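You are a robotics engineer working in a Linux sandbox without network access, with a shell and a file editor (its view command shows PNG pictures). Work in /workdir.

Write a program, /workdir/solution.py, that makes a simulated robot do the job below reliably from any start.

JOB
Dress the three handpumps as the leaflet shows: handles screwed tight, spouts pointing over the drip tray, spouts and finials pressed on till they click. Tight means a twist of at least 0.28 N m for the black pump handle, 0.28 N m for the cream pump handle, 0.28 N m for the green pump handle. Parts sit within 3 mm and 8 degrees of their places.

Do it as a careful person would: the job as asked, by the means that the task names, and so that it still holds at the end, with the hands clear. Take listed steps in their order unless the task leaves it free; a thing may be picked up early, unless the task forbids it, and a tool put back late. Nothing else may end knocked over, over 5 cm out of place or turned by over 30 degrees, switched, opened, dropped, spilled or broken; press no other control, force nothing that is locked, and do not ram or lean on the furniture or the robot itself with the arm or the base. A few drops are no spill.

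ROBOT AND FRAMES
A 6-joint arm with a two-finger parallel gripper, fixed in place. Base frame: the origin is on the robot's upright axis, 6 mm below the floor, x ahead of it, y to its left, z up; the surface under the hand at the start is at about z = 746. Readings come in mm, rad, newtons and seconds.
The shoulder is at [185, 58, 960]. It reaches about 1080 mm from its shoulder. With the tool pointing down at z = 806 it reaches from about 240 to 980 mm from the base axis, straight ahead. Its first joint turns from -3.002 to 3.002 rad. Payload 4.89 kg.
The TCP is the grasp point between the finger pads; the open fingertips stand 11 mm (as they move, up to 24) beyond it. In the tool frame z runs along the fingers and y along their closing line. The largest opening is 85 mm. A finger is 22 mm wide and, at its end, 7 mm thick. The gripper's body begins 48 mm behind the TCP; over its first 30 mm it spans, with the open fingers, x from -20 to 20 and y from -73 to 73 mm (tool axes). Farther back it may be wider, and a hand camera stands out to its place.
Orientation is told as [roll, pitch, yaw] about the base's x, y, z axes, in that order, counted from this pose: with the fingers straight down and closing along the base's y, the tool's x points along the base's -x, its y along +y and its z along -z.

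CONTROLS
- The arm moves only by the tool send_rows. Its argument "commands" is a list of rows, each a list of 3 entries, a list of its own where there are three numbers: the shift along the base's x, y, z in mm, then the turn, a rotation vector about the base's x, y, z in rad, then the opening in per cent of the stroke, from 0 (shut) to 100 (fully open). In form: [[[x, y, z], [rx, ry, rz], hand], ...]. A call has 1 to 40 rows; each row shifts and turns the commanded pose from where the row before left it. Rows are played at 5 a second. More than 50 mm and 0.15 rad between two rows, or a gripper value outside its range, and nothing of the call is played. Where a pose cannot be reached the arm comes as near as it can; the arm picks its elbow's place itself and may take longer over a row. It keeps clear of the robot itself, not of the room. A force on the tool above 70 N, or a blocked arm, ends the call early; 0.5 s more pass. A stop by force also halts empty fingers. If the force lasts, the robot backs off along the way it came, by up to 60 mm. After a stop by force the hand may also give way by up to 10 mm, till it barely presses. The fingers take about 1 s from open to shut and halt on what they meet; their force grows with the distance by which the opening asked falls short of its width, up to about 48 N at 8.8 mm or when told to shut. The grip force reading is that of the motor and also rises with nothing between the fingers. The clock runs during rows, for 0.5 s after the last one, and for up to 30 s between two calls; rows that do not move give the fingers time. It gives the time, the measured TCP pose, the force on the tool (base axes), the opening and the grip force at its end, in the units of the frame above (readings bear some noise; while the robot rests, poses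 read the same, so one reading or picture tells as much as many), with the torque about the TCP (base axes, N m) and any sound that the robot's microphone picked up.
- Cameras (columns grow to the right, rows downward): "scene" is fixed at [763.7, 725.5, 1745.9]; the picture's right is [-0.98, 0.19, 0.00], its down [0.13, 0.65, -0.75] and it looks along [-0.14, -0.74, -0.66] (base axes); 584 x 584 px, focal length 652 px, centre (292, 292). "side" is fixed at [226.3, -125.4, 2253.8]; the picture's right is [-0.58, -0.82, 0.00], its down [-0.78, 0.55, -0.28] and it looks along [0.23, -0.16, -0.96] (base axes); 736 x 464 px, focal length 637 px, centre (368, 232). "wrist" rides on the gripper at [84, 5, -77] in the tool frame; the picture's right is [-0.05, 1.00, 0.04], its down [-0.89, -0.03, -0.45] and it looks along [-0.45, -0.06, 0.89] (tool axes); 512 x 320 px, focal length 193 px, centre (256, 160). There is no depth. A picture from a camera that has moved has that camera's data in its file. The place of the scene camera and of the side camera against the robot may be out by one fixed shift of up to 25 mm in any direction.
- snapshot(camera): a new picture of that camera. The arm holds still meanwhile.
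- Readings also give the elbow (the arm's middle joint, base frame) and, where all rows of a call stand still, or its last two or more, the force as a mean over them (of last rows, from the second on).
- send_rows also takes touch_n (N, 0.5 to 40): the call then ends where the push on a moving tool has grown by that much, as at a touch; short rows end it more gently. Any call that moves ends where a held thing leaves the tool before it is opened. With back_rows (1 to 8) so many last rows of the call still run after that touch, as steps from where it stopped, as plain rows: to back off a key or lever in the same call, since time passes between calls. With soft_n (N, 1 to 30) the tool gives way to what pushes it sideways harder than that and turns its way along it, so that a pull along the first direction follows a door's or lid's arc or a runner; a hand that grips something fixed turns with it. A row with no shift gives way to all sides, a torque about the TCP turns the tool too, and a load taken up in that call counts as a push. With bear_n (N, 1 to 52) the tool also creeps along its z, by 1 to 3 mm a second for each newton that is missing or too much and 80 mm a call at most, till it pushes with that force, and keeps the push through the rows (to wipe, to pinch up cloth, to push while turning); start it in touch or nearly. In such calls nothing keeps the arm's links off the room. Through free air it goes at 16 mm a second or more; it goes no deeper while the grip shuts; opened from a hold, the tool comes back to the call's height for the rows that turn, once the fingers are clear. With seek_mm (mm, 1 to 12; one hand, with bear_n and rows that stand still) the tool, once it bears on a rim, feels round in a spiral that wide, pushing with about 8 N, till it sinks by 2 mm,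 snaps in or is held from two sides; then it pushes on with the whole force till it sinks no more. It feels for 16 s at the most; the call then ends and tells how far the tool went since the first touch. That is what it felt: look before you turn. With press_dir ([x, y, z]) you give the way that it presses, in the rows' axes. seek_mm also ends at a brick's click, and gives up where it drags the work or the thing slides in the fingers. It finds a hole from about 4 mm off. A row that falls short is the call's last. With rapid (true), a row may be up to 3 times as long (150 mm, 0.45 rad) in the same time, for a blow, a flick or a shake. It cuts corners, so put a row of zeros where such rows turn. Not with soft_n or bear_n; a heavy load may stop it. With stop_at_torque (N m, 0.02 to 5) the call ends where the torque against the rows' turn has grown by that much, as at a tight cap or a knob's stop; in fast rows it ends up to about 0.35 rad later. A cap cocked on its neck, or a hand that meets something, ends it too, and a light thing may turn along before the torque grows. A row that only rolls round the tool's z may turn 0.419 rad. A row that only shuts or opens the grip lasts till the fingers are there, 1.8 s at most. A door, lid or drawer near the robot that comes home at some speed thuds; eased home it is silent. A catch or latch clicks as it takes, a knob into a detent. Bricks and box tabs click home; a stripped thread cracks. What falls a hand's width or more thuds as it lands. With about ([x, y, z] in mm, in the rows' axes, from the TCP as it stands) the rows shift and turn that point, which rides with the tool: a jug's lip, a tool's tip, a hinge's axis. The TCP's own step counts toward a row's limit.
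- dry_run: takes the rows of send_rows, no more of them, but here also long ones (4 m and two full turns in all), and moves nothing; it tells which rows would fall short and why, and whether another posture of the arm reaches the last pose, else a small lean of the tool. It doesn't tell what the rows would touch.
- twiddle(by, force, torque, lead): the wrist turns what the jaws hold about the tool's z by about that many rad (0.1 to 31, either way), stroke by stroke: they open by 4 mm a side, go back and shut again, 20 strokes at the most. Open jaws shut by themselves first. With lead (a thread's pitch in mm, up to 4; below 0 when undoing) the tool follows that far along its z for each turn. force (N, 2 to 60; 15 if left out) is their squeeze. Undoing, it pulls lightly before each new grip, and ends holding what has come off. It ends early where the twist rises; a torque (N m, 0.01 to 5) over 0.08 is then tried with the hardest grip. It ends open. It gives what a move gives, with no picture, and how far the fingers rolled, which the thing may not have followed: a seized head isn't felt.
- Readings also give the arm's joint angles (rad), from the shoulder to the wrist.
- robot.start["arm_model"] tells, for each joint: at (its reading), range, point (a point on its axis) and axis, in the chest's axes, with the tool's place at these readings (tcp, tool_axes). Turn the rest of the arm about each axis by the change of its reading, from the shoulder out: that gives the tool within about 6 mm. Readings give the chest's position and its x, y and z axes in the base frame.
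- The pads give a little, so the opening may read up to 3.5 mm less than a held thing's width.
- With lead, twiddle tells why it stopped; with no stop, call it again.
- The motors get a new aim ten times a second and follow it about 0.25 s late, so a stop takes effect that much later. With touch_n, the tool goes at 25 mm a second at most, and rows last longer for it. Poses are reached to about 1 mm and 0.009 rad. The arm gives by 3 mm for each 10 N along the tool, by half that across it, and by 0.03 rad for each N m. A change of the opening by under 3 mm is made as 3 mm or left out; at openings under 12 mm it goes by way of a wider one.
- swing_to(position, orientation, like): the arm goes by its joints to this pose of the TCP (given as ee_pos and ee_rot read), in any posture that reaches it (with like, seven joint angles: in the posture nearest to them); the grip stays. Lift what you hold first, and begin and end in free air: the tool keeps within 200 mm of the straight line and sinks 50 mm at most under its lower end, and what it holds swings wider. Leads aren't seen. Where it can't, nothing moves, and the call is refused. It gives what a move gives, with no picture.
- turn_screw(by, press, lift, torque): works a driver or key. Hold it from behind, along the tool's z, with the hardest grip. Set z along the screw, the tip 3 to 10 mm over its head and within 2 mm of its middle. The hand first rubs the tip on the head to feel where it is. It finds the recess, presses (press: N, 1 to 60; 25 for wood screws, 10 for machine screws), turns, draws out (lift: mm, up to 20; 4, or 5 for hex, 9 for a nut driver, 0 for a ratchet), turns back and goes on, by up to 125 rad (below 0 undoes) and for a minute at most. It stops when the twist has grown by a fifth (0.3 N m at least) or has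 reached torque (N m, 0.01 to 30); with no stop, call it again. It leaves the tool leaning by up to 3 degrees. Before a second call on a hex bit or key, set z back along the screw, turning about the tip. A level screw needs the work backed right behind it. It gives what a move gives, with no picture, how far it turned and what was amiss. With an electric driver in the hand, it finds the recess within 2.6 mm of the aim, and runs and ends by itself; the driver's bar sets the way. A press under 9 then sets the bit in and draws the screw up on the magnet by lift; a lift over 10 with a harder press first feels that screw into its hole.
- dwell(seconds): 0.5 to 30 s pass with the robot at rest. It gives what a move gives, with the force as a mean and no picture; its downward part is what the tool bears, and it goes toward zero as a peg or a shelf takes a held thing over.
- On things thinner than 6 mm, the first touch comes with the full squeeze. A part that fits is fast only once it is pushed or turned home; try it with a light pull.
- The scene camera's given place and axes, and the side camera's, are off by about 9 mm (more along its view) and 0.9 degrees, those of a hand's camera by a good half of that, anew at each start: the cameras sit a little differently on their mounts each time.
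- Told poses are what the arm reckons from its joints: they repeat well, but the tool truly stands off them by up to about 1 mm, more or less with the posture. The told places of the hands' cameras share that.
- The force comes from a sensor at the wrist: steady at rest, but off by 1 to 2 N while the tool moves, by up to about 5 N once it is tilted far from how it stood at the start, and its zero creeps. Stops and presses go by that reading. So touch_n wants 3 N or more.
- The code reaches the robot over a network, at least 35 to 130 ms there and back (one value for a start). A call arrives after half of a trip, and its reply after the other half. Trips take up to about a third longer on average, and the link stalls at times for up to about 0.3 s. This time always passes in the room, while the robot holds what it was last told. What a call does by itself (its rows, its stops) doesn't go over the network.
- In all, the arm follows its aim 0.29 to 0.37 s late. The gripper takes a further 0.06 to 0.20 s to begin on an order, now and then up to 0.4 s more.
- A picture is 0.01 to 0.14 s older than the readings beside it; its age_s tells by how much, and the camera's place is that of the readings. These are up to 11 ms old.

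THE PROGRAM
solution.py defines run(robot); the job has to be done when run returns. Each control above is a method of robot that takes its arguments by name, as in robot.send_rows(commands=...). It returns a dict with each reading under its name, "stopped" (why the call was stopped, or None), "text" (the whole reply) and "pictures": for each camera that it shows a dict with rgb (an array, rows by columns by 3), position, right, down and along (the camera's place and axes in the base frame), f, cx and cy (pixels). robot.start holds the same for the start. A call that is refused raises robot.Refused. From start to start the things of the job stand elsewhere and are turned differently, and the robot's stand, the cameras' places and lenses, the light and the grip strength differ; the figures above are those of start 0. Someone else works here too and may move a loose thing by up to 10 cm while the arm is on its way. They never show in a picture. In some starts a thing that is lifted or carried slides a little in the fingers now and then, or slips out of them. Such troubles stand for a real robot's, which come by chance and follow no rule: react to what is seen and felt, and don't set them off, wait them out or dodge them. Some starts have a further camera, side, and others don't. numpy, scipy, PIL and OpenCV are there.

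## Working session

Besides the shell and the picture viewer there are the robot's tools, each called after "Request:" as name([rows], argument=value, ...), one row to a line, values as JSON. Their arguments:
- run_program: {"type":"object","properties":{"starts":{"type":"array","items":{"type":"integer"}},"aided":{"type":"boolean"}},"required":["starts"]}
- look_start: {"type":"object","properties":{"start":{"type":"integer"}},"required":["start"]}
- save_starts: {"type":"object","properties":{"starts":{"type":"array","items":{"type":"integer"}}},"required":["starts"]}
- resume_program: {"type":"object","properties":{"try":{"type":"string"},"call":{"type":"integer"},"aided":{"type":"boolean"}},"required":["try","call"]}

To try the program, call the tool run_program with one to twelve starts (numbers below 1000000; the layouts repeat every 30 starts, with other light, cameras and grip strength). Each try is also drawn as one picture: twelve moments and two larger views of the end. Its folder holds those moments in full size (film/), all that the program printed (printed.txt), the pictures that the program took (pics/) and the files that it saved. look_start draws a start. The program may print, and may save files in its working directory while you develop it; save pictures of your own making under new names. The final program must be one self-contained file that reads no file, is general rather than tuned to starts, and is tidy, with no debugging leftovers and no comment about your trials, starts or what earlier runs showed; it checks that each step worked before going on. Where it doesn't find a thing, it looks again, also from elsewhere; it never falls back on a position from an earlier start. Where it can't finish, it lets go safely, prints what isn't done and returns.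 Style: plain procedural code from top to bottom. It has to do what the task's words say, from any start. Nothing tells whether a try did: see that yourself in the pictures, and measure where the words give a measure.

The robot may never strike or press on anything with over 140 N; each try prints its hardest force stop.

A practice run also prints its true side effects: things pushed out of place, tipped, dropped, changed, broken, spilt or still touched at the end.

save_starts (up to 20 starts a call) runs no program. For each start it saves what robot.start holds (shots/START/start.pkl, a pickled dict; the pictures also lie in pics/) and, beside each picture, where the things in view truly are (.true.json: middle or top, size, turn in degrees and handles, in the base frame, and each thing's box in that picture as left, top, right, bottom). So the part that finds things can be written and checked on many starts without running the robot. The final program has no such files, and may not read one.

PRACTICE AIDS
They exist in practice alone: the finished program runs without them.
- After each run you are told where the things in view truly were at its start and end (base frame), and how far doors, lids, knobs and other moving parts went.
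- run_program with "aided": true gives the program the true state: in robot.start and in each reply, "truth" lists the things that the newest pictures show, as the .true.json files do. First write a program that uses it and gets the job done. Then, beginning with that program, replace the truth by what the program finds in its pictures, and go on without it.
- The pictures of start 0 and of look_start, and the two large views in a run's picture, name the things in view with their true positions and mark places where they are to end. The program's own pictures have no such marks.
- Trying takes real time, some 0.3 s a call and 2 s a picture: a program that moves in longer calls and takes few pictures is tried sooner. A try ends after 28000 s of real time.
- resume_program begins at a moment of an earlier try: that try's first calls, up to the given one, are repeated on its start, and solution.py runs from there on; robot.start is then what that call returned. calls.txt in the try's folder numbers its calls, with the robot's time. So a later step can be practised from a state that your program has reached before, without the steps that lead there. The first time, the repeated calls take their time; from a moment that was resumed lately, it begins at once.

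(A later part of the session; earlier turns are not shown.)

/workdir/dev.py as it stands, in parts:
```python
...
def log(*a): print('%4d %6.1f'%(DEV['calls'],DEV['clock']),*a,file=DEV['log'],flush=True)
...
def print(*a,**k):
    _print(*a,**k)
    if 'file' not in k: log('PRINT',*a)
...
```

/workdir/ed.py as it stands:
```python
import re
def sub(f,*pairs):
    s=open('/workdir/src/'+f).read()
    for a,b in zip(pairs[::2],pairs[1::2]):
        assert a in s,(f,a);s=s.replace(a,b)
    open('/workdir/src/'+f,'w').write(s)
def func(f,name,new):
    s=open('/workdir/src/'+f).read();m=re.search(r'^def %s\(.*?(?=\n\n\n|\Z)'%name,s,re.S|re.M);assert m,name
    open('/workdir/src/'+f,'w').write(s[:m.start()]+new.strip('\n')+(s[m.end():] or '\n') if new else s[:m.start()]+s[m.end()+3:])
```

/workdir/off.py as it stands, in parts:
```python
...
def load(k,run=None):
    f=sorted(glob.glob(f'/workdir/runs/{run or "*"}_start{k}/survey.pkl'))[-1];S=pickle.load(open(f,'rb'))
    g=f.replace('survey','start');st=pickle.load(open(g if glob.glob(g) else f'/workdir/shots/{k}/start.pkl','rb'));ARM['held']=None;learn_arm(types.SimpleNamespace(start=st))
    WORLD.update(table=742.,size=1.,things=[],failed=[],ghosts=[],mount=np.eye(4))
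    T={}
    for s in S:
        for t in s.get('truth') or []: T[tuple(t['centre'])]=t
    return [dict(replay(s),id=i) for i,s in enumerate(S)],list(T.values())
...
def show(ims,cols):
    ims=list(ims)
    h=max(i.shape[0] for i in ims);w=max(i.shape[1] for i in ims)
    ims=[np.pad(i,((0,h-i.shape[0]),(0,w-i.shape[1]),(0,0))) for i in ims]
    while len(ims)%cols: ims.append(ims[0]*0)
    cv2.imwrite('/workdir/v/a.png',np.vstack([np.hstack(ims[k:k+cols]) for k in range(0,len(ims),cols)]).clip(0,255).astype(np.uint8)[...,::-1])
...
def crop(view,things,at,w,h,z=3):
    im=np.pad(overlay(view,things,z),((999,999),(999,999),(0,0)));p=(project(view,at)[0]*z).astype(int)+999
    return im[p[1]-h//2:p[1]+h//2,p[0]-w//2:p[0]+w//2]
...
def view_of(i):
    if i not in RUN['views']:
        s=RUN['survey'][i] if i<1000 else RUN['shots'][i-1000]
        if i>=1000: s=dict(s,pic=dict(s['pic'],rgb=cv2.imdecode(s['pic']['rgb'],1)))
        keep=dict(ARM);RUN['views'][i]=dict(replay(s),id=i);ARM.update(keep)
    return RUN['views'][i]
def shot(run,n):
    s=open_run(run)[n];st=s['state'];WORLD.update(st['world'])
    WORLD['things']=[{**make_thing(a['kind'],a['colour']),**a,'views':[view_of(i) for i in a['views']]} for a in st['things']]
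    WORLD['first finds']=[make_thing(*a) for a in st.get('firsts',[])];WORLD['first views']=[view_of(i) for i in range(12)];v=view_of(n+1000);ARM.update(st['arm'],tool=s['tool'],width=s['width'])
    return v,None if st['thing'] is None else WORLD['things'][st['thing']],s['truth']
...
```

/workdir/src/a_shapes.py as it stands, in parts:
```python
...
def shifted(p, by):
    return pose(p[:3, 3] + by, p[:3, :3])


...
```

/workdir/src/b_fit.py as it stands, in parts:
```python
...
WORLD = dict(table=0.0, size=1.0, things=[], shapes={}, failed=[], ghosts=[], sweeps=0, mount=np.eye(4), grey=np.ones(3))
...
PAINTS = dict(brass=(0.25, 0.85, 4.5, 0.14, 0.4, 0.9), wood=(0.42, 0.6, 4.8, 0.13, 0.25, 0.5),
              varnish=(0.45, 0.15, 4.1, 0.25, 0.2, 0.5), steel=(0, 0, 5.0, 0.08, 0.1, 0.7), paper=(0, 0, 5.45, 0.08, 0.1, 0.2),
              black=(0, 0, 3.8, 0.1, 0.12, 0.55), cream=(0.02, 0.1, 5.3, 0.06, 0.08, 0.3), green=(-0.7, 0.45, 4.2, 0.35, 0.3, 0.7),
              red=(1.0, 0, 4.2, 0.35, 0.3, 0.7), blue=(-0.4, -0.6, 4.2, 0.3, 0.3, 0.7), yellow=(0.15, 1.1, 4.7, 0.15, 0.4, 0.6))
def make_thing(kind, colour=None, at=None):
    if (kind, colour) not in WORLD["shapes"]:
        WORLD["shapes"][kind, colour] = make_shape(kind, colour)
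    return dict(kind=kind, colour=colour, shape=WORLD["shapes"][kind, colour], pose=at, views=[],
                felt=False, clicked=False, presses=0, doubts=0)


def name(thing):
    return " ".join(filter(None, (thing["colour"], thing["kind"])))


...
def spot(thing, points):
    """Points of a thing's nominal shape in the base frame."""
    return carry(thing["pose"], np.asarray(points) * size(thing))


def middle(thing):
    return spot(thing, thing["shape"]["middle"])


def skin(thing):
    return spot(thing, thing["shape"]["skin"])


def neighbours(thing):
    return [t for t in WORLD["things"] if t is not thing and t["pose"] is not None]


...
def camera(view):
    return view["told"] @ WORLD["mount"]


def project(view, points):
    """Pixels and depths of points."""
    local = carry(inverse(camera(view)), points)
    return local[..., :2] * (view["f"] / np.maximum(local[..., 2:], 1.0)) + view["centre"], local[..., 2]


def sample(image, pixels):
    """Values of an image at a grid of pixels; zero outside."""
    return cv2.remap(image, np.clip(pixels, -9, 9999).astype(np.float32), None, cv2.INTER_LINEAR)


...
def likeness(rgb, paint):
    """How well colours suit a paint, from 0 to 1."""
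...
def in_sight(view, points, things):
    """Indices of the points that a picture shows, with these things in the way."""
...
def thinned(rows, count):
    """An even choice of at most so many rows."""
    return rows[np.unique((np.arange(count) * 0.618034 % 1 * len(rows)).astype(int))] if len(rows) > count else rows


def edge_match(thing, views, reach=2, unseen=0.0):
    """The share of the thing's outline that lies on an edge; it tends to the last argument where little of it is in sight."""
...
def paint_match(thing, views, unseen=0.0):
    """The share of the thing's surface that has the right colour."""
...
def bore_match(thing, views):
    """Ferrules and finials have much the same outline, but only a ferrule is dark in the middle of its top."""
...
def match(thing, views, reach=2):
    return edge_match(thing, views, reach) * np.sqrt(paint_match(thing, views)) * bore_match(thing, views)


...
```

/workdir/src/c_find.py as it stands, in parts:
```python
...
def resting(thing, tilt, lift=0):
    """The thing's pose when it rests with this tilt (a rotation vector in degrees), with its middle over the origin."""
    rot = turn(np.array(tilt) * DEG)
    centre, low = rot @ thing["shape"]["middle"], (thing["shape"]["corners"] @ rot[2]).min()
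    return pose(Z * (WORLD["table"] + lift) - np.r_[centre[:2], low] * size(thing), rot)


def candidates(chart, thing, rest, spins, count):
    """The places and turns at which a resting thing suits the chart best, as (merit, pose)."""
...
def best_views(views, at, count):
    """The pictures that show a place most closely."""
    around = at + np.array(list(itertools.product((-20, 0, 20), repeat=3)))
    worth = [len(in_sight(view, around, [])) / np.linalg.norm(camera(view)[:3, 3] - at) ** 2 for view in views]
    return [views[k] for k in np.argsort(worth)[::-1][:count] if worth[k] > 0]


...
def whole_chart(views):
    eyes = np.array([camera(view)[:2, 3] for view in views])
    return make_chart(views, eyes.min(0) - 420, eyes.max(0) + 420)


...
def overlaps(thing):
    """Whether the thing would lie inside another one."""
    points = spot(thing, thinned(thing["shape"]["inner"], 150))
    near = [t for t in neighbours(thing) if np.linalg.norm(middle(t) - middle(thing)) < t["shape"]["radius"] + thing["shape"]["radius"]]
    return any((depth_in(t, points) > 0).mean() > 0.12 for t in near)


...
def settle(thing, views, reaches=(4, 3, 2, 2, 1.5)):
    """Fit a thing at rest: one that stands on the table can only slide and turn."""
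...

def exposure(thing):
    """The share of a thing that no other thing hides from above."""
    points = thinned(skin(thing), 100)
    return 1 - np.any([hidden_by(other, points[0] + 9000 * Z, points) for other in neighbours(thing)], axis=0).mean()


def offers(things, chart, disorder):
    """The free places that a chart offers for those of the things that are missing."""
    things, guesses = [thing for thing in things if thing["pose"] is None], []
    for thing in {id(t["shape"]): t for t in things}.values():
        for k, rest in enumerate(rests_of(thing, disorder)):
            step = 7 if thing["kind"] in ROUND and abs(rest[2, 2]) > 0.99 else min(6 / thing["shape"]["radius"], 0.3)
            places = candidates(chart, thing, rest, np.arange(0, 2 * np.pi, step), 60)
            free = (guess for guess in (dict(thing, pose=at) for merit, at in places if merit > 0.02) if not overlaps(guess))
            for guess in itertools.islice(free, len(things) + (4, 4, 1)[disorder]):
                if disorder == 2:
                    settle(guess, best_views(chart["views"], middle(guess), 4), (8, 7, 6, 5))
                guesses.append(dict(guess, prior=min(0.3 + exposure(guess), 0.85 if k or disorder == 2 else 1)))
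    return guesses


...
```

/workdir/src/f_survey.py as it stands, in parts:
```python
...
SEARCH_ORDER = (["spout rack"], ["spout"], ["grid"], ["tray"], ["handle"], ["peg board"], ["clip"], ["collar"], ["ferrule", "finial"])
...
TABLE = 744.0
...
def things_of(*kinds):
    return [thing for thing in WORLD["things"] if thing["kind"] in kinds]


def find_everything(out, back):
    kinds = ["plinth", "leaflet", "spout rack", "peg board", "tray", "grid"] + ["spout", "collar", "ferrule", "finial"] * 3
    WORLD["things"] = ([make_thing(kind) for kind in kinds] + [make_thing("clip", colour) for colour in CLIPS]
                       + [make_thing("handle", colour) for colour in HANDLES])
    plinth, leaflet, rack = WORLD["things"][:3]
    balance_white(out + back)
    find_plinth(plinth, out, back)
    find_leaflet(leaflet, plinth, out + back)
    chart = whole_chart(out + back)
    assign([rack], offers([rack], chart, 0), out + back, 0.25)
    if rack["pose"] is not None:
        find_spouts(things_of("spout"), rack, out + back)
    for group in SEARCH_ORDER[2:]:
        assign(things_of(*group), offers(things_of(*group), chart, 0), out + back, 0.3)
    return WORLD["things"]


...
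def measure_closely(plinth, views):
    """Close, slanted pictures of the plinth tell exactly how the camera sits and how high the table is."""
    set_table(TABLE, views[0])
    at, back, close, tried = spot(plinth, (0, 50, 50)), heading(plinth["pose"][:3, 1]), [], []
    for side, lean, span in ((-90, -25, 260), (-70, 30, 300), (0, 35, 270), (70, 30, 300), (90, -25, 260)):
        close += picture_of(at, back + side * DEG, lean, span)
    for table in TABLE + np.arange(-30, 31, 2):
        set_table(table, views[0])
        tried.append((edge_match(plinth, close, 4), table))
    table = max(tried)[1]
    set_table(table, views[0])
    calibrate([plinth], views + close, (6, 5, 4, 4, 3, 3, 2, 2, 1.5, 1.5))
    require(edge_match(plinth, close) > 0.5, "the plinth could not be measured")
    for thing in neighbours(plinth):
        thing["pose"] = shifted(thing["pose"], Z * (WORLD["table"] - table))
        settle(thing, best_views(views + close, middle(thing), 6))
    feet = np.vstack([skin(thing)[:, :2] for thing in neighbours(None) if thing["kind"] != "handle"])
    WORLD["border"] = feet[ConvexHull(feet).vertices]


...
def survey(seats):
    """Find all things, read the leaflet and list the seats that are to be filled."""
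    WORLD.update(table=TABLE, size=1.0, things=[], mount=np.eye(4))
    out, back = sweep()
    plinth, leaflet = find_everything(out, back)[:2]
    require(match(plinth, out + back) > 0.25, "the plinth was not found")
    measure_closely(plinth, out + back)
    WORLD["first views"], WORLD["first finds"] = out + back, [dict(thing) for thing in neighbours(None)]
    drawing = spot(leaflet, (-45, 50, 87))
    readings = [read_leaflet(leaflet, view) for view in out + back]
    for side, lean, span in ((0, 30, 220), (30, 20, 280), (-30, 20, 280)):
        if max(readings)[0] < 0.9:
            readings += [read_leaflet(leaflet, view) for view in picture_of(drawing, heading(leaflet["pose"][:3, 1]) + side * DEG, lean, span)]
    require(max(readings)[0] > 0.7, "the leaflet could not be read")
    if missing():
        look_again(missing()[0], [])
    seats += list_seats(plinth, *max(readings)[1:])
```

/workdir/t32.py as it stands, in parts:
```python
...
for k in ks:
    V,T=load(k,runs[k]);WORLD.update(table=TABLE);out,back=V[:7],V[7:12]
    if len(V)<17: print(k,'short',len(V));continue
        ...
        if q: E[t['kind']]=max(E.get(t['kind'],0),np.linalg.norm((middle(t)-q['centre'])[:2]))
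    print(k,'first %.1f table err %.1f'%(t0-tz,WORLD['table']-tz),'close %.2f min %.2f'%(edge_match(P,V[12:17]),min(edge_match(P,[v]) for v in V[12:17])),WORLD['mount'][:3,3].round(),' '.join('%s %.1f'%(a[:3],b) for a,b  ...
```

View /workdir/v/a.png

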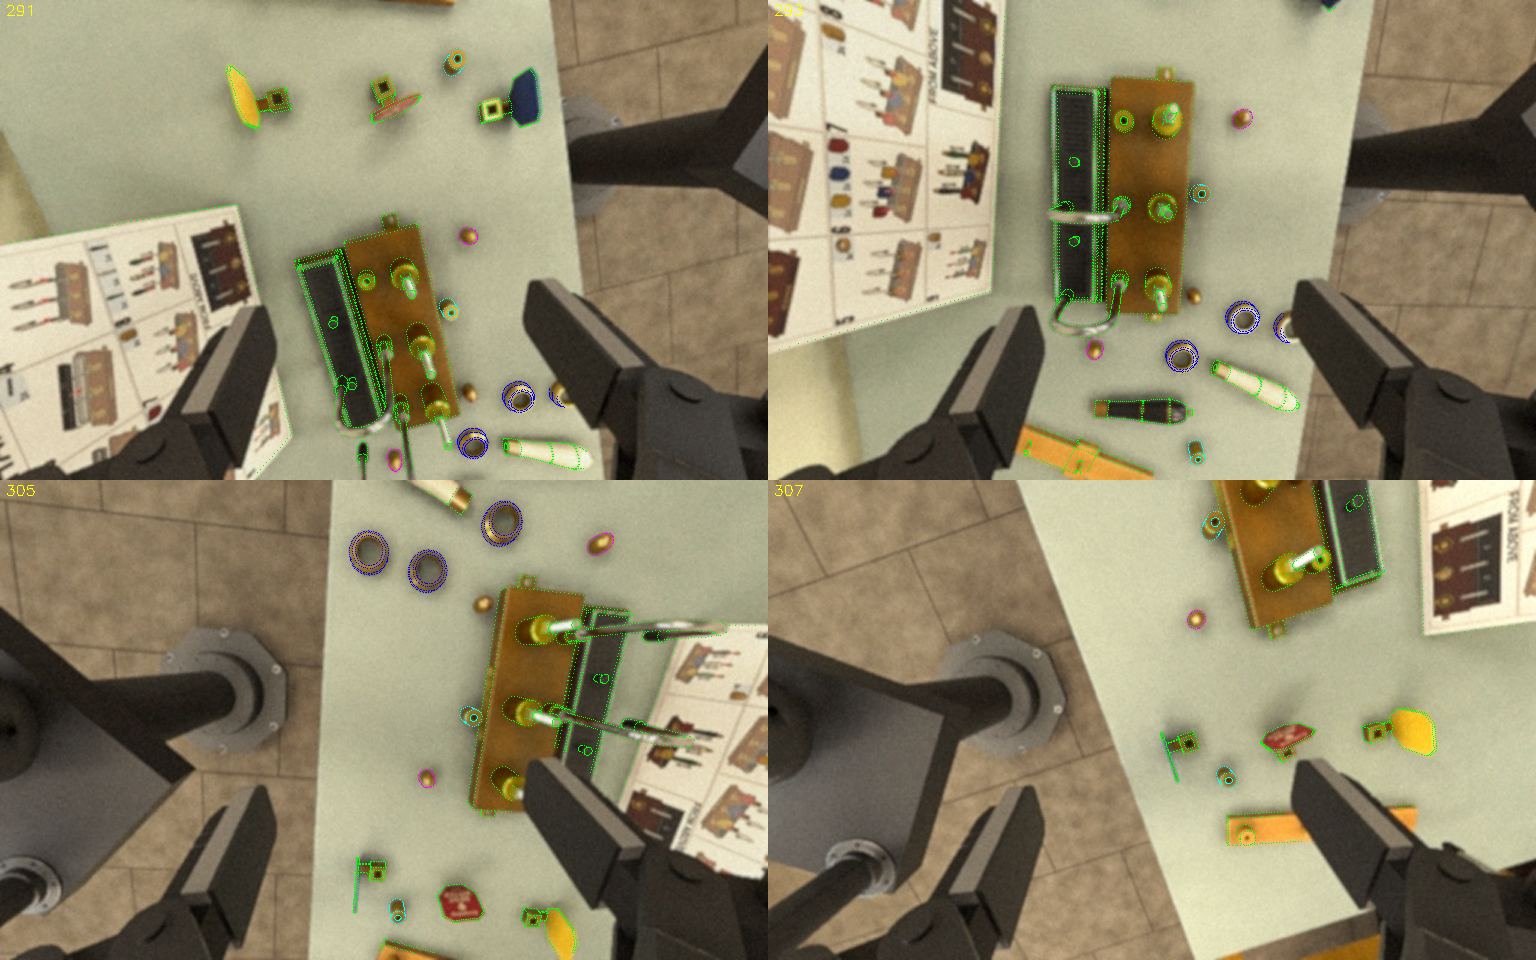

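```bash
cd /workdir && export OMP_NUM_THREADS=1 OPENBLAS_NUM_THREADS=1; cat > t35.py <<'E'
from off import *
import off
V,T=load(87);print(len(V))
for a in (0,12):
    WORLD.update(table=TABLE,size=1.,mount=np.eye(4));out,back=V[a:a+7],V[a+7:a+12]
    P=find_everything(out,back)[0]
    print('plinth',P['pose'][:3,3],WORLD['size'],WORLD['mount'][:3,3],'edge',edge_match(P,out+back),'paint',paint_match(P,out+back),'grey',WORLD['grey'])
    v=best_views(out+back,middle(P),1)[0];rgb=sample(v['rgb'],project(v,spot(P,[(55,20,30),(-55,20,30)]))[0][None])
    print(rgb,np.log(rgb / WORLD["grey"] + 8) @ np.array([[1, 0, 1 / 3], [-1, 1, 1 / 3], [0, -1, 1 / 3]]))
    for t in things_of('finial','ferrule'): print(name(t),None if t['pose'] is None else middle(t).round(),round(float(t.get('score',0)),2))
    F=things_of('finial')
    for t in F: t['pose']=None
    ch=whole_chart(out+back)
    C=candidates(ch,F[0],resting(F[0],(0,0,0)),[0],60)
    print([(i,round(float(m),2),p[:2,3].round().tolist()) for i,(m,p) in enumerate(C) if not overlaps(dict(F[0],pose=p))][:14])
    g=dict(F[0],pose=shifted(resting(F[0],(0,0,0)),[*min((p[:2,3] for m,p in C),key=lambda p:np.linalg.norm(p-[635,-350])),0]))
    settle(g,best_views(out+back,middle(g),6));print(middle(g),overlaps(g),edge_match(g,g['views']),paint_match(g,g['views']),bore_match(g,g['views']))
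E
python3 t35.py
```

```text
29
plinth [-106.9  -903.77  734.34] 1.0443717981548768 [-0.16  0.44  0.66] edge 0.18444828022026097 paint 0.436136 grey [1.12 1.03 0.85]
[[[ 96.41  80.36  60.41]
  [126.99 104.34  80.28]]] [[[0.09 0.09 4.46]
  [0.1  0.07 4.71]]]
ferrule None 0.0
finial None 0.0
ferrule None 0.0
finial None 0.0
ferrule None 0.0
finial None 0.0
[(1, 0.26, [1035.0, -190.0]), (2, 0.24, [678.0, -463.0]), (3, 0.23, [360.0, -805.0]), (4, 0.22, [516.0, -598.0]), (5, 0.22, [906.0, -526.0]), (6, 0.21, [822.0, -496.0]), (9, 0.2, [540.0, -577.0]), (10, 0.2, [702.0, -436.0]), (11, 0.2, [129.0, -676.0]), (12, 0.2, [834.0, -139.0]), (14, 0.19, [279.0, -679.0]), (16, 0.19, [261.0, -928.0]), (17, 0.18, [246.0, -904.0]), (18, 0.18, [588.0, -544.0])]
[ 667.15 -378.55  749.48] False 0.14879901632318032 0.76498216 1.0
plinth [ 568.94 -476.09  748.47] 0.9611628104628268 [-0.26  3.28  4.02] edge 0.5494398166554049 paint 0.2168219 grey [1.12 1.03 0.85]
[[[108.1   69.7   16.72]
  [129.15  83.32  23.03]]] [[[0.32 1.01 4.1 ]
  [0.32 0.93 4.29]]]
ferrule [ 518. -446.  762.] 0.51
finial [ 819. -489.  762.] 0.57
ferrule [ 832. -137.  762.] 0.51
finial [ 803. -393.  762.] 0.56
ferrule [ 894. -514.  762.] 0.5
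finial [  121. -1043.   762.] 0.31
[(1, 0.47, [635.0, -340.0]), (4, 0.4, [821.0, -490.0]), (7, 0.36, [806.0, -394.0]), (18, 0.22, [371.0, -847.0]), (30, 0.17, [122.0, -1045.0]), (48, 0.13, [-82.0, -808.0])]
[ 635.03 -341.54  762.4 ] False 0.33845680579932 0.7705208 1.0
```

```bash
cd /workdir && export OMP_NUM_THREADS=1 OPENBLAS_NUM_THREADS=1; cat > t35.py <<'E'
from off import *
v,t,T=shot('041_start87',313)
F=things_of('finial')[2];print(middle(F),F['pose'][2,2],F['score'])
ims=[crop(v,[F],middle(F),240,240,4) for v in F['views']]
print([round(edge_match(F,[v]),2) for v in F['views']],edge_match(F,F['views']),paint_match(F,F['views']),exposure(F))
F['pose']=shifted(resting(F,(0,0,0)),[635,-341,0])
for V in ([view_of(i) for i in range(12,29)],[view_of(1000+i) for i in range(287,310,2)]):
    settle(F,best_views(V,middle(F),6));print(middle(F),[round(edge_match(F,[v]),2) for v in F['views']],match(F,F['views']))
    ims+=[crop(v,[F],middle(F),240,240,4) for v in F['views']]
show(ims,6)
E
python3 t35.py
```

```text
[ 379.82 -836.03  761.19] 0.9524637440873772 0.40384829692551916
[np.float64(0.28), np.float64(0.24), np.float64(0.23), np.float64(0.22), np.float64(0.19), np.float64(0.26)] 0.5204686569003043 0.82967436 0.9299999999999999
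[ 633.46 -339.57  759.12] [np.float64(0.53), np.float64(0.48), np.float64(0.35), np.float64(0.4), np.float64(0.28), np.float64(0.11)] 0.4616628138124223
[ 634.78 -340.6   759.12] [np.float64(0.21), np.float64(0.35), np.float64(0.28), np.float64(0.23), np.float64(0.35), np.float64(0.31)] 0.37972531140250604
```

View /workdir/v/a.png

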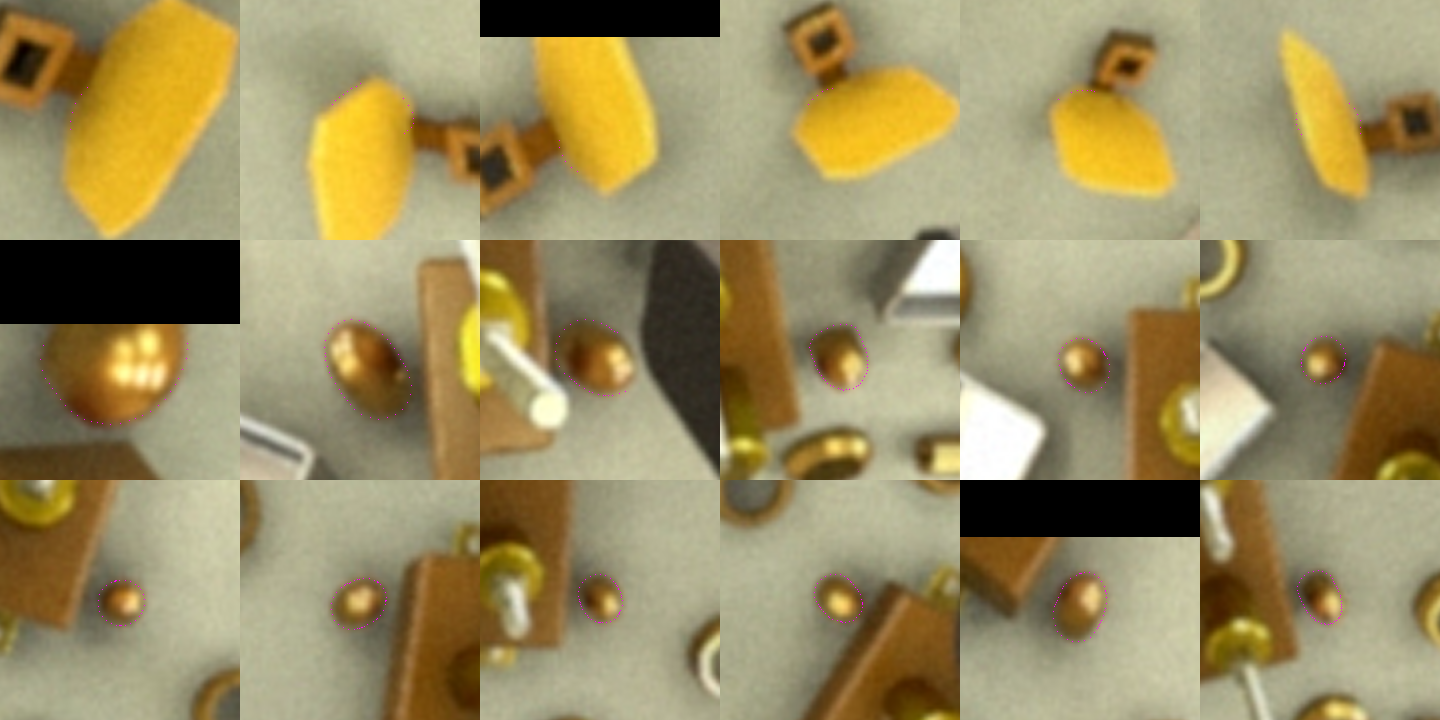

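```bash
cd /workdir && export OMP_NUM_THREADS=1 OPENBLAS_NUM_THREADS=1; cat > t35.py <<'E'
from off import *
import os
runs={}
for f in sorted(glob.glob('runs/0[2-9]*_start*/fills.pkl')):
    d=f.split('/')[1]
    if int(d[:3])>=25 and os.path.exists(f.replace('fills','start')) and os.path.exists(f.replace('fills','survey')): runs[int(d.split('start')[1])]=d
R=[]
for k,d in sorted(runs.items()):
    try:
        st=pickle.load(open(f'runs/{d}/fills.pkl','rb'));V,T=load(k,d[:3])
    except Exception as e: print(k,e);continue
    WORLD.update(st['world']);P=make_thing('plinth',None,st['things'][0]['pose'])
    pts=spot(P,[(x,y,30) for x in (-55,55,-140,140) for y in (0,30,55)])
    rgb=np.vstack([sample(v['rgb'],project(v,pts)[0][None])[0] for v in best_views(V[:12],middle(P),3)])
    t=np.median(np.log(rgb / WORLD["grey"] + 8) @ np.array([[1, 0, 1 / 3], [-1, 1, 1 / 3], [0, -1, 1 / 3]]),0)
    R.append([k,*t,paint_match(P,V[:12]),edge_match(P,V[:12])])
R=np.array(R);print(R[np.argsort(R[:,2])])
E
python3 t35.py; grep -n "varnish" src/*.py
```

```text
[[85.    0.58 -0.23  4.13  0.48  0.56]
 [63.    0.41 -0.19  4.47  0.56  0.64]
 [68.    0.52 -0.16  4.1   0.6   0.6 ]
 [88.    0.55 -0.16  4.35  0.63  0.66]
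 [71.    0.57 -0.16  4.14  0.63  0.54]
 [72.    0.43 -0.14  4.38  0.67  0.67]
 [32.    0.36 -0.14  4.41  0.64  0.6 ]
 [31.    0.41 -0.13  4.47  0.67  0.6 ]
 [67.    0.39 -0.11  4.4   0.69  0.68]
 [66.    0.36 -0.11  4.28  0.7   0.65]
 [64.    0.31 -0.09  4.03  0.72  0.55]
 [43.    0.42 -0.08  4.29  0.77  0.66]
 [59.    0.33 -0.06  4.39  0.76  0.63]
 [90.    0.35 -0.06  4.5   0.74  0.61]
 [47.    0.31 -0.06  4.47  0.73  0.66]
 [57.    0.37 -0.04  4.31  0.8   0.62]
 [76.    0.29 -0.02  4.52  0.74  0.67]
 [62.    0.38 -0.02  4.36  0.81  0.58]
 [75.    0.27  0.    4.3   0.79  0.59]
 [35.    0.25  0.01  4.45  0.81  0.62]
 [69.    0.31  0.11  4.06  0.8   0.71]
 [48.    0.39  0.13  4.13  0.84  0.65]
 [89.    0.35  0.14  4.1   0.84  0.66]
 [58.    0.25  0.14  4.18  0.86  0.58]
 [60.    0.32  0.15  4.51  0.82  0.64]
 [79.    0.24  0.16  4.31  0.82  0.63]
 [78.    0.5   0.16  4.15  0.81  0.68]
 [86.    0.27  0.19  4.42  0.84  0.54]
 [33.    0.22  0.21  4.47  0.81  0.56]
 [39.    0.32  0.22  4.29  0.86  0.61]
 [49.    0.22  0.22  4.37  0.83  0.58]
 [84.    0.39  0.23  4.08  0.77  0.58]
 [51.    0.29  0.26  4.36  0.77  0.69]
 [53.    0.37  0.27  4.16  0.7   0.62]
 [70.    0.35  0.27  4.22  0.82  0.6 ]
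 [55.    0.22  0.27  4.44  0.78  0.67]
 [56.    0.18  0.3   4.34  0.72  0.67]
 [61.    0.25  0.3   4.2   0.82  0.6 ]
 [65.    0.35  0.31  4.11  0.81  0.62]
 [74.    0.24  0.31  4.26  0.78  0.65]
 [30.    0.27  0.31  4.35  0.77  0.62]
 [37.    0.22  0.32  4.16  0.79  0.67]
 [50.    0.29  0.35  4.31  0.72  0.55]
 [81.    0.22  0.36  4.27  0.62  0.69]
 [54.    0.45  0.37  4.3   0.69  0.62]
 [73.    0.18  0.37  4.26  0.63  0.6 ]
 [46.    0.29  0.37  4.04  0.72  0.59]
 [36.    0.29  0.38  4.14  0.73  0.67]
 [44.    0.28  0.38  4.11  0.68  0.67]
 [77.    0.24  0.44  4.2   0.63  0.52]
 [34.    0.32  0.47  4.19  0.57  0.66]
 [82.    0.31  0.61  4.24  0.42  0.66]
 [38.    0.29  0.67  4.1   0.42  0.63]
 [80.    0.25  0.7   4.25  0.31  0.66]
 [87.    0.28  0.87  4.3   0.24  0.54]]
src/a_shapes.py:104:        out = [box("varnish", (-167.7, 167.7), (-38.3, 75.3), (0.7, 27)), box("varnish", (-156, 156), (85, 156.5), (0, 4))]
src/a_shapes.py:105:        out += walls("varnish", 156.7, 36, 5.5, (0, 14), 120.8)
src/b_fit.py:9:              varnish=(0.45, 0.15, 4.1, 0.25, 0.2, 0.5), steel=(0, 0, 5.0, 0.08, 0.1, 0.7), paper=(0, 0, 5.45, 0.08, 0.1, 0.2),
```

```bash
cd /workdir && export OMP_NUM_THREADS=1 OPENBLAS_NUM_THREADS=1; cat > t35.py <<'E'
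"""paint tones over all surveys"""
from off import *
import os,collections
runs={}
for f in sorted(glob.glob('runs/0[2-9]*_start*/fills.pkl')):
    d=f.split('/')[1]
    if int(d[:3])>=25 and os.path.exists(f.replace('fills','start')) and os.path.exists(f.replace('fills','survey')): runs[int(d.split('start')[1])]=d
R=collections.defaultdict(list)
for k,d in sorted(runs.items()):
    st=pickle.load(open(f'runs/{d}/fills.pkl','rb'))
    if st['n']>120: continue
    V,T=load(k,d[:3]);WORLD.update(st['world']);WORLD['things']=[make_thing(a['kind'],a['colour'],a['pose']) for a in st['things']]
    for t in neighbours(None):
        if t['kind'] in('leaflet',): continue
        sh=t['shape'];vs=best_views(V[:12],middle(t),4)
        for paint in set(sh['paint'])-{'hole'}:
            rgb=[]
            for v in vs:
                ch=thinned(np.flatnonzero(sh['paint']==paint),150);i=ch[in_sight(v,spot(t,sh['skin'][ch]),[t]+neighbours(t))]
                if len(i): rgb.append(sample(v['rgb'],project(v,spot(t,sh['inner'][i]))[0][None])[0])
            if rgb:
                rgb=np.vstack(rgb);R[name(t),str(paint)].append([*np.median(np.log(rgb / WORLD["grey"] + 8) @ np.array([[1, 0, 1 / 3], [-1, 1, 1 / 3], [0, -1, 1 / 3]]),0),likeness(rgb,paint).mean()])
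for key,r in sorted(R.items(),key=lambda a:a[0][1]):
    r=np.array(r);print('%-14s %-8s'%key,*[np.percentile(r[:,j],[0,50,100]) for j in range(3)],'like',np.percentile(r[:,3],[0,5,50]))
print(PAINTS)
E
python3 t35.py
```

```text
grid           black    [-0.04 -0.02  0.  ] [-0.06 -0.03  0.  ] [3.85 4.04 4.34] like [0.8  0.84 0.95]
spout          black    [-0.06  0.11  0.3 ] [-0.    0.14  0.44] [3.46 3.89 4.35] like [0.14 0.23 0.53]
black handle   black    [-0.02  0.01  0.04] [-0.02  0.02  0.06] [3.69 3.92 4.14] like [0.69 0.74 0.87]
blue clip      blue     [-0.36 -0.14 -0.08] [-0.72 -0.3  -0.23] [4.16 4.53 4.86] like [0.68 0.69 0.79]
plinth         brass    [0.08 0.25 0.5 ] [0.14 0.6  1.51] [3.79 4.16 4.47] like [0.32 0.37 0.62]
collar         brass    [0.06 0.15 0.21] [0.29 0.42 0.61] [4.19 4.47 4.78] like [0.56 0.68 0.84]
ferrule        brass    [0.06 0.14 0.19] [0.25 0.42 0.63] [4.11 4.46 4.83] like [0.54 0.65 0.8 ]
finial         brass    [0.07 0.14 0.24] [0.1  0.45 0.74] [3.92 4.39 4.73] like [0.2  0.69 0.83]
red clip       brass    [0.05 0.17 0.24] [0.26 0.42 0.57] [4.12 4.5  5.12] like [0.53 0.58 0.8 ]
blue clip      brass    [0.07 0.15 0.25] [0.28 0.4  0.54] [4.21 4.46 5.14] like [0.52 0.66 0.78]
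yellow clip    brass    [0.07 0.16 0.24] [0.24 0.46 0.61] [4.25 4.53 5.06] like [0.49 0.6  0.85]
black handle   brass    [0.06 0.13 0.22] [0.23 0.34 0.59] [4.21 4.45 4.71] like [0.56 0.58 0.69]
cream handle   brass    [0.03 0.09 0.23] [0.1  0.3  0.56] [4.4  4.72 5.08] like [0.4  0.43 0.59]
green handle   brass    [-0.11  0.08  0.22] [-0.02  0.42  0.68] [4.28 4.48 5.05] like [0.04 0.44 0.56]
cream handle   cream    [-0.06 -0.    0.05] [-0.01  0.07  0.13] [5.09 5.28 5.49] like [0.52 0.68 0.92]
green handle   green    [-0.64 -0.55 -0.1 ] [-0.02  0.33  0.51] [4.11 4.31 5.04] like [0.17 0.89 0.95]
red clip       red      [0.29 0.47 1.03] [-0.11  0.04  0.27] [4.01 4.44 4.76] like [0.48 0.52 0.67]
plinth         steel    [-0.05  0.01  0.13] [-0.07  0.06  0.18] [4.57 4.87 5.04] like [0.45 0.56 0.73]
tray           steel    [-0.06 -0.04 -0.01] [-0.05 -0.01  0.04] [4.36 4.64 5.06] like [0.88 0.91 0.96]
spout          steel    [-0.03  0.01  0.06] [-0.01  0.04  0.1 ] [4.46 4.73 5.14] like [0.62 0.69 0.78]
plinth         varnish  [0.16 0.3  0.57] [-0.2   0.18  0.81] [3.94 4.21 4.46] like [0.13 0.37 0.82]
spout rack     wood     [0.19 0.29 0.35] [0.28 0.44 0.69] [4.49 4.73 5.05] like [0.47 0.63 0.77]
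peg board      wood     [0.18 0.27 0.33] [0.27 0.47 0.7 ] [4.57 4.87 5.11] like [0.46 0.58 0.79]
yellow clip    yellow   [0.04 0.12 0.19] [0.44 0.66 1.55] [4.41 4.73 5.04] like [0.6  0.66 0.81]
{'brass': (0.25, 0.85, 4.5, 0.14, 0.4, 0.9), 'wood': (0.42, 0.6, 4.8, 0.13, 0.25, 0.5), 'varnish': (0.45, 0.15, 4.1, 0.25, 0.2, 0.5), 'steel': (0, 0, 5.0, 0.08, 0.1, 0.7), 'paper': (0, 0, 5.45, 0.08, 0.1, 0.2), 'black': (0, 0, 3.8, 0.1, 0.12, 0.55), 'cream': (0.02, 0.1, 5.3, 0.06, 0.08, 0.3), 'green': (-0.7, 0.45, 4.2, 0.35, 0.3, 0.7), 'red': (1.0, 0, 4.2, 0.35, 0.3, 0.7), 'blue': (-0.4, -0.6, 4.2, 0.3, 0.3, 0.7), 'yellow': (0.15, 1.1, 4.7, 0.15, 0.4, 0.6)}
```

```bash
cd /workdir && export OMP_NUM_THREADS=1 OPENBLAS_NUM_THREADS=1; cat > t.py <<'E'
from ed import *
sub('b_fit.py','varnish=(0.45, 0.15, 4.1, 0.25, 0.2, 0.5)','varnish=(0.37, 0.3, 4.2, 0.18, 0.45, 0.45)')
func('c_find.py','exposure','''def exposure(thing):
    """The share of a thing that no other thing hides in the three of its pictures that show it best."""
    points = thinned(skin(thing), 100)
    return np.mean(sorted(len(in_sight(view, points, neighbours(thing))) for view in thing["views"])[-3:] or 0) / len(points)
''')
sub('c_find.py','guesses.append(dict(guess, prior=min(0.3 + exposure(guess), 0.85 if k or disorder == 2 else 1)))','guesses.append(dict(guess, prior=0.85 if k or disorder == 2 else 1))')
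func('c_find.py','assign','''def credit(guess):
    """How far a guessed place is to be believed. Places that were hinted at have a prior above 1.

    Any other place counts less if it is mostly hidden, or if it looked much the same when the thing still lay elsewhere.
    All count less where a faint find came to nothing.
    """
    worth = match(guess, guess["views"])
    if guess["prior"] <= 1:
        firsts = [np.linalg.norm(middle(t) - middle(guess)) for t in WORLD["first finds"] if t["shape"] is guess["shape"]]
        if len(firsts) == sum(t["shape"] is guess["shape"] for t in WORLD["things"]) and min(firsts) > 25:
            worth -= 0.6 * max(match(guess, best_views(WORLD["first views"], middle(guess), 5)) - 0.12, 0)
        worth *= min(0.3 + exposure(guess), 1)
    ghosts = sum(np.linalg.norm((middle(guess) - at) * [1, 1, 4]) < 20 for at in WORLD["ghosts"])
    return worth * guess["prior"] * 0.8 ** min(ghosts, 3)


def assign(things, guesses, views, least):
    """Give each missing thing the best of the guessed places."""
    guesses = [dict(guess) for guess in guesses if any(t["pose"] is None and t["shape"] is guess["shape"] for t in things)]
    for guess in guesses:
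        settle(guess, best_views(views, middle(guess), 6))
        guess["score"] = credit(guess)
    for guess in sorted(guesses, key=lambda guess: -guess["score"]):
        wanting = [t for t in things if t["pose"] is None and t["shape"] is guess["shape"]]
        if wanting and guess["score"] > least and not overlaps(guess):
            wanting[0].update(pose=guess["pose"], views=guess["views"], score=guess["score"])
''')
sub('f_survey.py','''def find_everything(out, back):
''','''def find_as_laid_out(chart, views):
    """Find the things that lie on the table, all afresh."""
    for thing in things_of(*sum(SEARCH_ORDER[2:], [])):
        thing["pose"] = None
    for group in SEARCH_ORDER[2:]:
        assign(things_of(*group), offers(things_of(*group), chart, 0), views, 0.3)


def find_everything(out, back):
''','''    for group in SEARCH_ORDER[2:]:
        assign(things_of(*group), offers(things_of(*group), chart, 0), out + back, 0.3)
    return WORLD''','''    find_as_laid_out(chart, out + back)
    return WORLD''','''    for thing in neighbours(plinth):
        thing["pose"] = shifted(thing["pose"], Z * (WORLD["table"] - table))
        settle(thing, best_views(views + close, middle(thing), 6))
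''','''    for thing in neighbours(plinth):
        thing["pose"] = shifted(thing["pose"], Z * (WORLD["table"] - table))
        settle(thing, best_views(views + close, middle(thing), 6))
    find_as_laid_out(whole_chart(views), views + close)
''','''    WORLD.update(table=TABLE, size=1.0, things=[], mount=np.eye(4))
''','''    WORLD.update({"first finds": []}, table=TABLE, size=1.0, things=[], mount=np.eye(4))
''','[dict(thing) for thing in neighbours(None)]','[dict(thing) for thing in neighbours(None) if thing["score"] > 0.36]')
sub('b_fit.py','felt=False, clicked=False, presses=0, doubts=0)','score=1.0, felt=False, clicked=False, presses=0, doubts=0)')
E
PYTHONPATH=. python3 t.py; grep -n '"score"\|first finds\|first views' src/*.py | cut -c1-170; sed -i "s/WORLD.update(table=742.,size=1.,things=\[\],failed=\[\],ghosts=\[\],mount=np.eye(4))/WORLD.update({'first finds':[]},table=742.,size=1.,things=[],failed=[],ghosts=[],mount=np.eye(4))/" off.py
python3 - <<'E'
import re
s=open('t32.py').read()
s=s.replace("V,T=load(k,runs[k]);","V,T=load(k,runs[k]);t00=time.time();V=V[12:] if len(V)>28 and camera(V[12])[2,3]>1150 else V;")
s=s.replace("if t.get('score',1)<.45] or '',","if t.get('score',1)<.4] or '','%.0fs'%(time.time()-t00),")
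open('t32.py','w').write(s)
E
(timeout 500 python3 t32.py k 87 85 > v/o85.txt 2>&1 &  timeout 500 python3 t32.py k 86 52 > v/o86.txt 2>&1; wait); cat v/o85.txt v/o86.txt
```

```text
src/c_find.py:236:        firsts = [np.linalg.norm(middle(t) - middle(guess)) for t in WORLD["first finds"] if t["shape"] is guess["shape"]]
src/c_find.py:238:            worth -= 0.6 * max(match(guess, best_views(WORLD["first views"], middle(guess), 5)) - 0.12, 0)
src/c_find.py:249:        guess["score"] = credit(guess)
src/c_find.py:250:    for guess in sorted(guesses, key=lambda guess: -guess["score"]):
src/c_find.py:252:        if wanting and guess["score"] > least and not overlaps(guess):
src/c_find.py:253:            wanting[0].update(pose=guess["pose"], views=guess["views"], score=guess["score"])
src/f_survey.py:105:            hints.append(dict(thing, prior=1.25 if thing["score"] > SURE else 1.05))
src/f_survey.py:106:            WORLD["ghosts"] += [middle(thing)] * int(thing["score"] <= SURE)
src/f_survey.py:172:    WORLD.update({"first finds": []}, table=TABLE, size=1.0, things=[], mount=np.eye(4))
src/f_survey.py:177:    WORLD["first views"], WORLD["first finds"] = out + back, [dict(thing) for thing in neighbours(None) if thing["score"] > 0.36]
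src/h_work.py:17:        thing["score"] = 0
src/h_work.py:46:    thing["score"] = max(thing["score"], match(thing, [view], 3))
src/h_work.py:63:    thing["score"] = float(abs(ARM["width"] + 1 - plan["width"]) < 4.5 and ARM["width"] >= 1)
src/h_work.py:64:    require(thing["score"], f"the fingers did not close on the {name(thing)}")
87 first 3.5 table err 0.2 close 0.58 min 0.50 [-1.  4.  7.] tra 2.3 gri 0.2 col 1.3 fer 1.1 fin 1.2 han 1.8  low  61s
85 first -7.6 table err 0.1 close 0.61 min 0.52 [ 1.  5. -5.] tra 0.1 gri 0.6 col 1.0 fer 0.7 fin 0.5 han 2.6  low [('cream handle', 0.36), ('green handle', 0.34)] 63s
86 first 3.9 table err 0.1 close 0.60 min 0.51 [-1.  4.  6.] tra 0.8 gri 0.4 col 0.6 fer 0.8 fin 1.3 han 2.7 ['collar'] low [('finial', 0.39)] 65s
52 first -2.1 table err 0.9 close 0.62 min 0.53 [ 3. -3. -8.] tra 1.2 gri 0.1 col 1.6 fer 1.1 fin 1.1 han 0.7  low  63s
```

```bash
cd /workdir && export OMP_NUM_THREADS=1 OPENBLAS_NUM_THREADS=1; cat > t35.py <<'E'
from off import *
import off
k=int(sys.argv[1])
V,T=load(k);V=V[12:] if len(V)>28 and camera(V[12])[2,3]>1150 else V
WORLD.update(table=TABLE);out,back=V[:7],V[7:12]
P=find_everything(out,back)[0];it=iter(V[12:17]);off.picture_of=lambda *a:[next(it)]
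measure_closely(P,out+back);ims=[]
for t in neighbours(None)[2:]:
    print(name(t),middle(t).round(),'%.2f edge %.2f paint %.2f expo %.2f'%(t['score'],edge_match(t,t['views']),paint_match(t,t['views']),exposure(t)),np.array([edge_match(t,[v]) for v in t['views']]))
    if t['kind']=='handle': ims+=[crop(v,[t],middle(t),260,260,2) for v in t['views']]
show(ims,6)
E
python3 t35.py 85
```

```text
spout rack [ 248. -729.  757.] 0.42 edge 0.54 paint 0.70 expo 0.80 [0.67 0.5  0.59 0.5  0.18 0.63]
peg board [ 854. -231.  756.] 0.47 edge 0.51 paint 0.85 expo 0.96 [0.57 0.43 0.57 0.45 0.38 0.44]
tray [ 361. -677.  752.] 0.42 edge 0.43 paint 0.96 expo 1.00 [0.48 0.27 0.43 0.38 0.45 0.44]
grid [ 463. -395.  756.] 0.60 edge 0.66 paint 0.83 expo 0.93 [0.46 0.63 0.61 0.68 0.71 0.71]
spout [ 175. -656.  837.] 0.48 edge 0.53 paint 0.82 expo 0.94 [0.56 0.44 0.43 0.56 0.46]
collar [ 406. -310.  749.] 0.60 edge 0.72 paint 0.69 expo 1.00 [0.72 0.66 0.72 0.66 0.66 0.69]
ferrule [ 754. -395.  755.] 0.58 edge 0.65 paint 0.79 expo 1.00 [0.57 0.58 0.54 0.44 0.54 0.57]
finial [ 814. -312.  755.] 0.64 edge 0.73 paint 0.77 expo 1.00 [0.45 0.65 0.5  0.45 0.53 0.41]
spout [ 251. -732.  838.] 0.50 edge 0.54 paint 0.75 expo 0.96 [0.54 0.51 0.45 0.4  0.54]
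collar [ 886. -352.  749.] 0.57 edge 0.68 paint 0.72 expo 1.00 [0.72 0.64 0.63 0.63 0.52 0.59]
ferrule [ 557. -122.  755.] 0.58 edge 0.70 paint 0.68 expo 1.00 [0.56 0.58 0.59 0.53 0.6  0.59]
finial [814. -28. 755.] 0.56 edge 0.68 paint 0.68 expo 1.00 [0.51 0.48 0.57 0.47 0.36 0.  ]
spout [ 327. -808.  836.] 0.51 edge 0.56 paint 0.79 expo 0.93 [0.45 0.52 0.31 0.6  0.61 0.55]
collar [ 629. -253.  749.] 0.57 edge 0.65 paint 0.77 expo 1.00 [0.63 0.64 0.6  0.63 0.54 0.58]
ferrule [669. -63. 755.] 0.55 edge 0.67 paint 0.67 expo 1.00 [0.56 0.59 0.58 0.55 0.57 0.42]
finial [ 691. -201.  755.] 0.41 edge 0.48 paint 0.74 expo 1.00 [0.24 0.34 0.32 0.37 0.34 0.17]
red clip [ 439. -872.  777.] 0.41 edge 0.51 paint 0.64 expo 1.00 [0.56 0.53 0.22 0.4  0.53 0.37]
blue clip [ 349. -396.  777.] 0.49 edge 0.59 paint 0.70 expo 1.00 [0.61 0.48 0.6  0.59 0.49 0.48]
yellow clip [ 188. -847.  777.] 0.54 edge 0.57 paint 0.87 expo 0.98 [0.53 0.5  0.57 0.51]
black handle [ 656. -211.  758.] 0.53 edge 0.58 paint 0.82 expo 1.00 [0.53 0.53 0.54 0.56 0.55 0.56]
cream handle [ 862. -466.  759.] 0.36 edge 0.44 paint 0.66 expo 0.93 [0.36 0.6  0.23 0.03 0.56 0.54]
green handle [ 994. -316.  764.] 0.34 edge 0.45 paint 0.81 expo 1.00 [0.42 0.4  0.39 0.48 0.39 0.42]
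```

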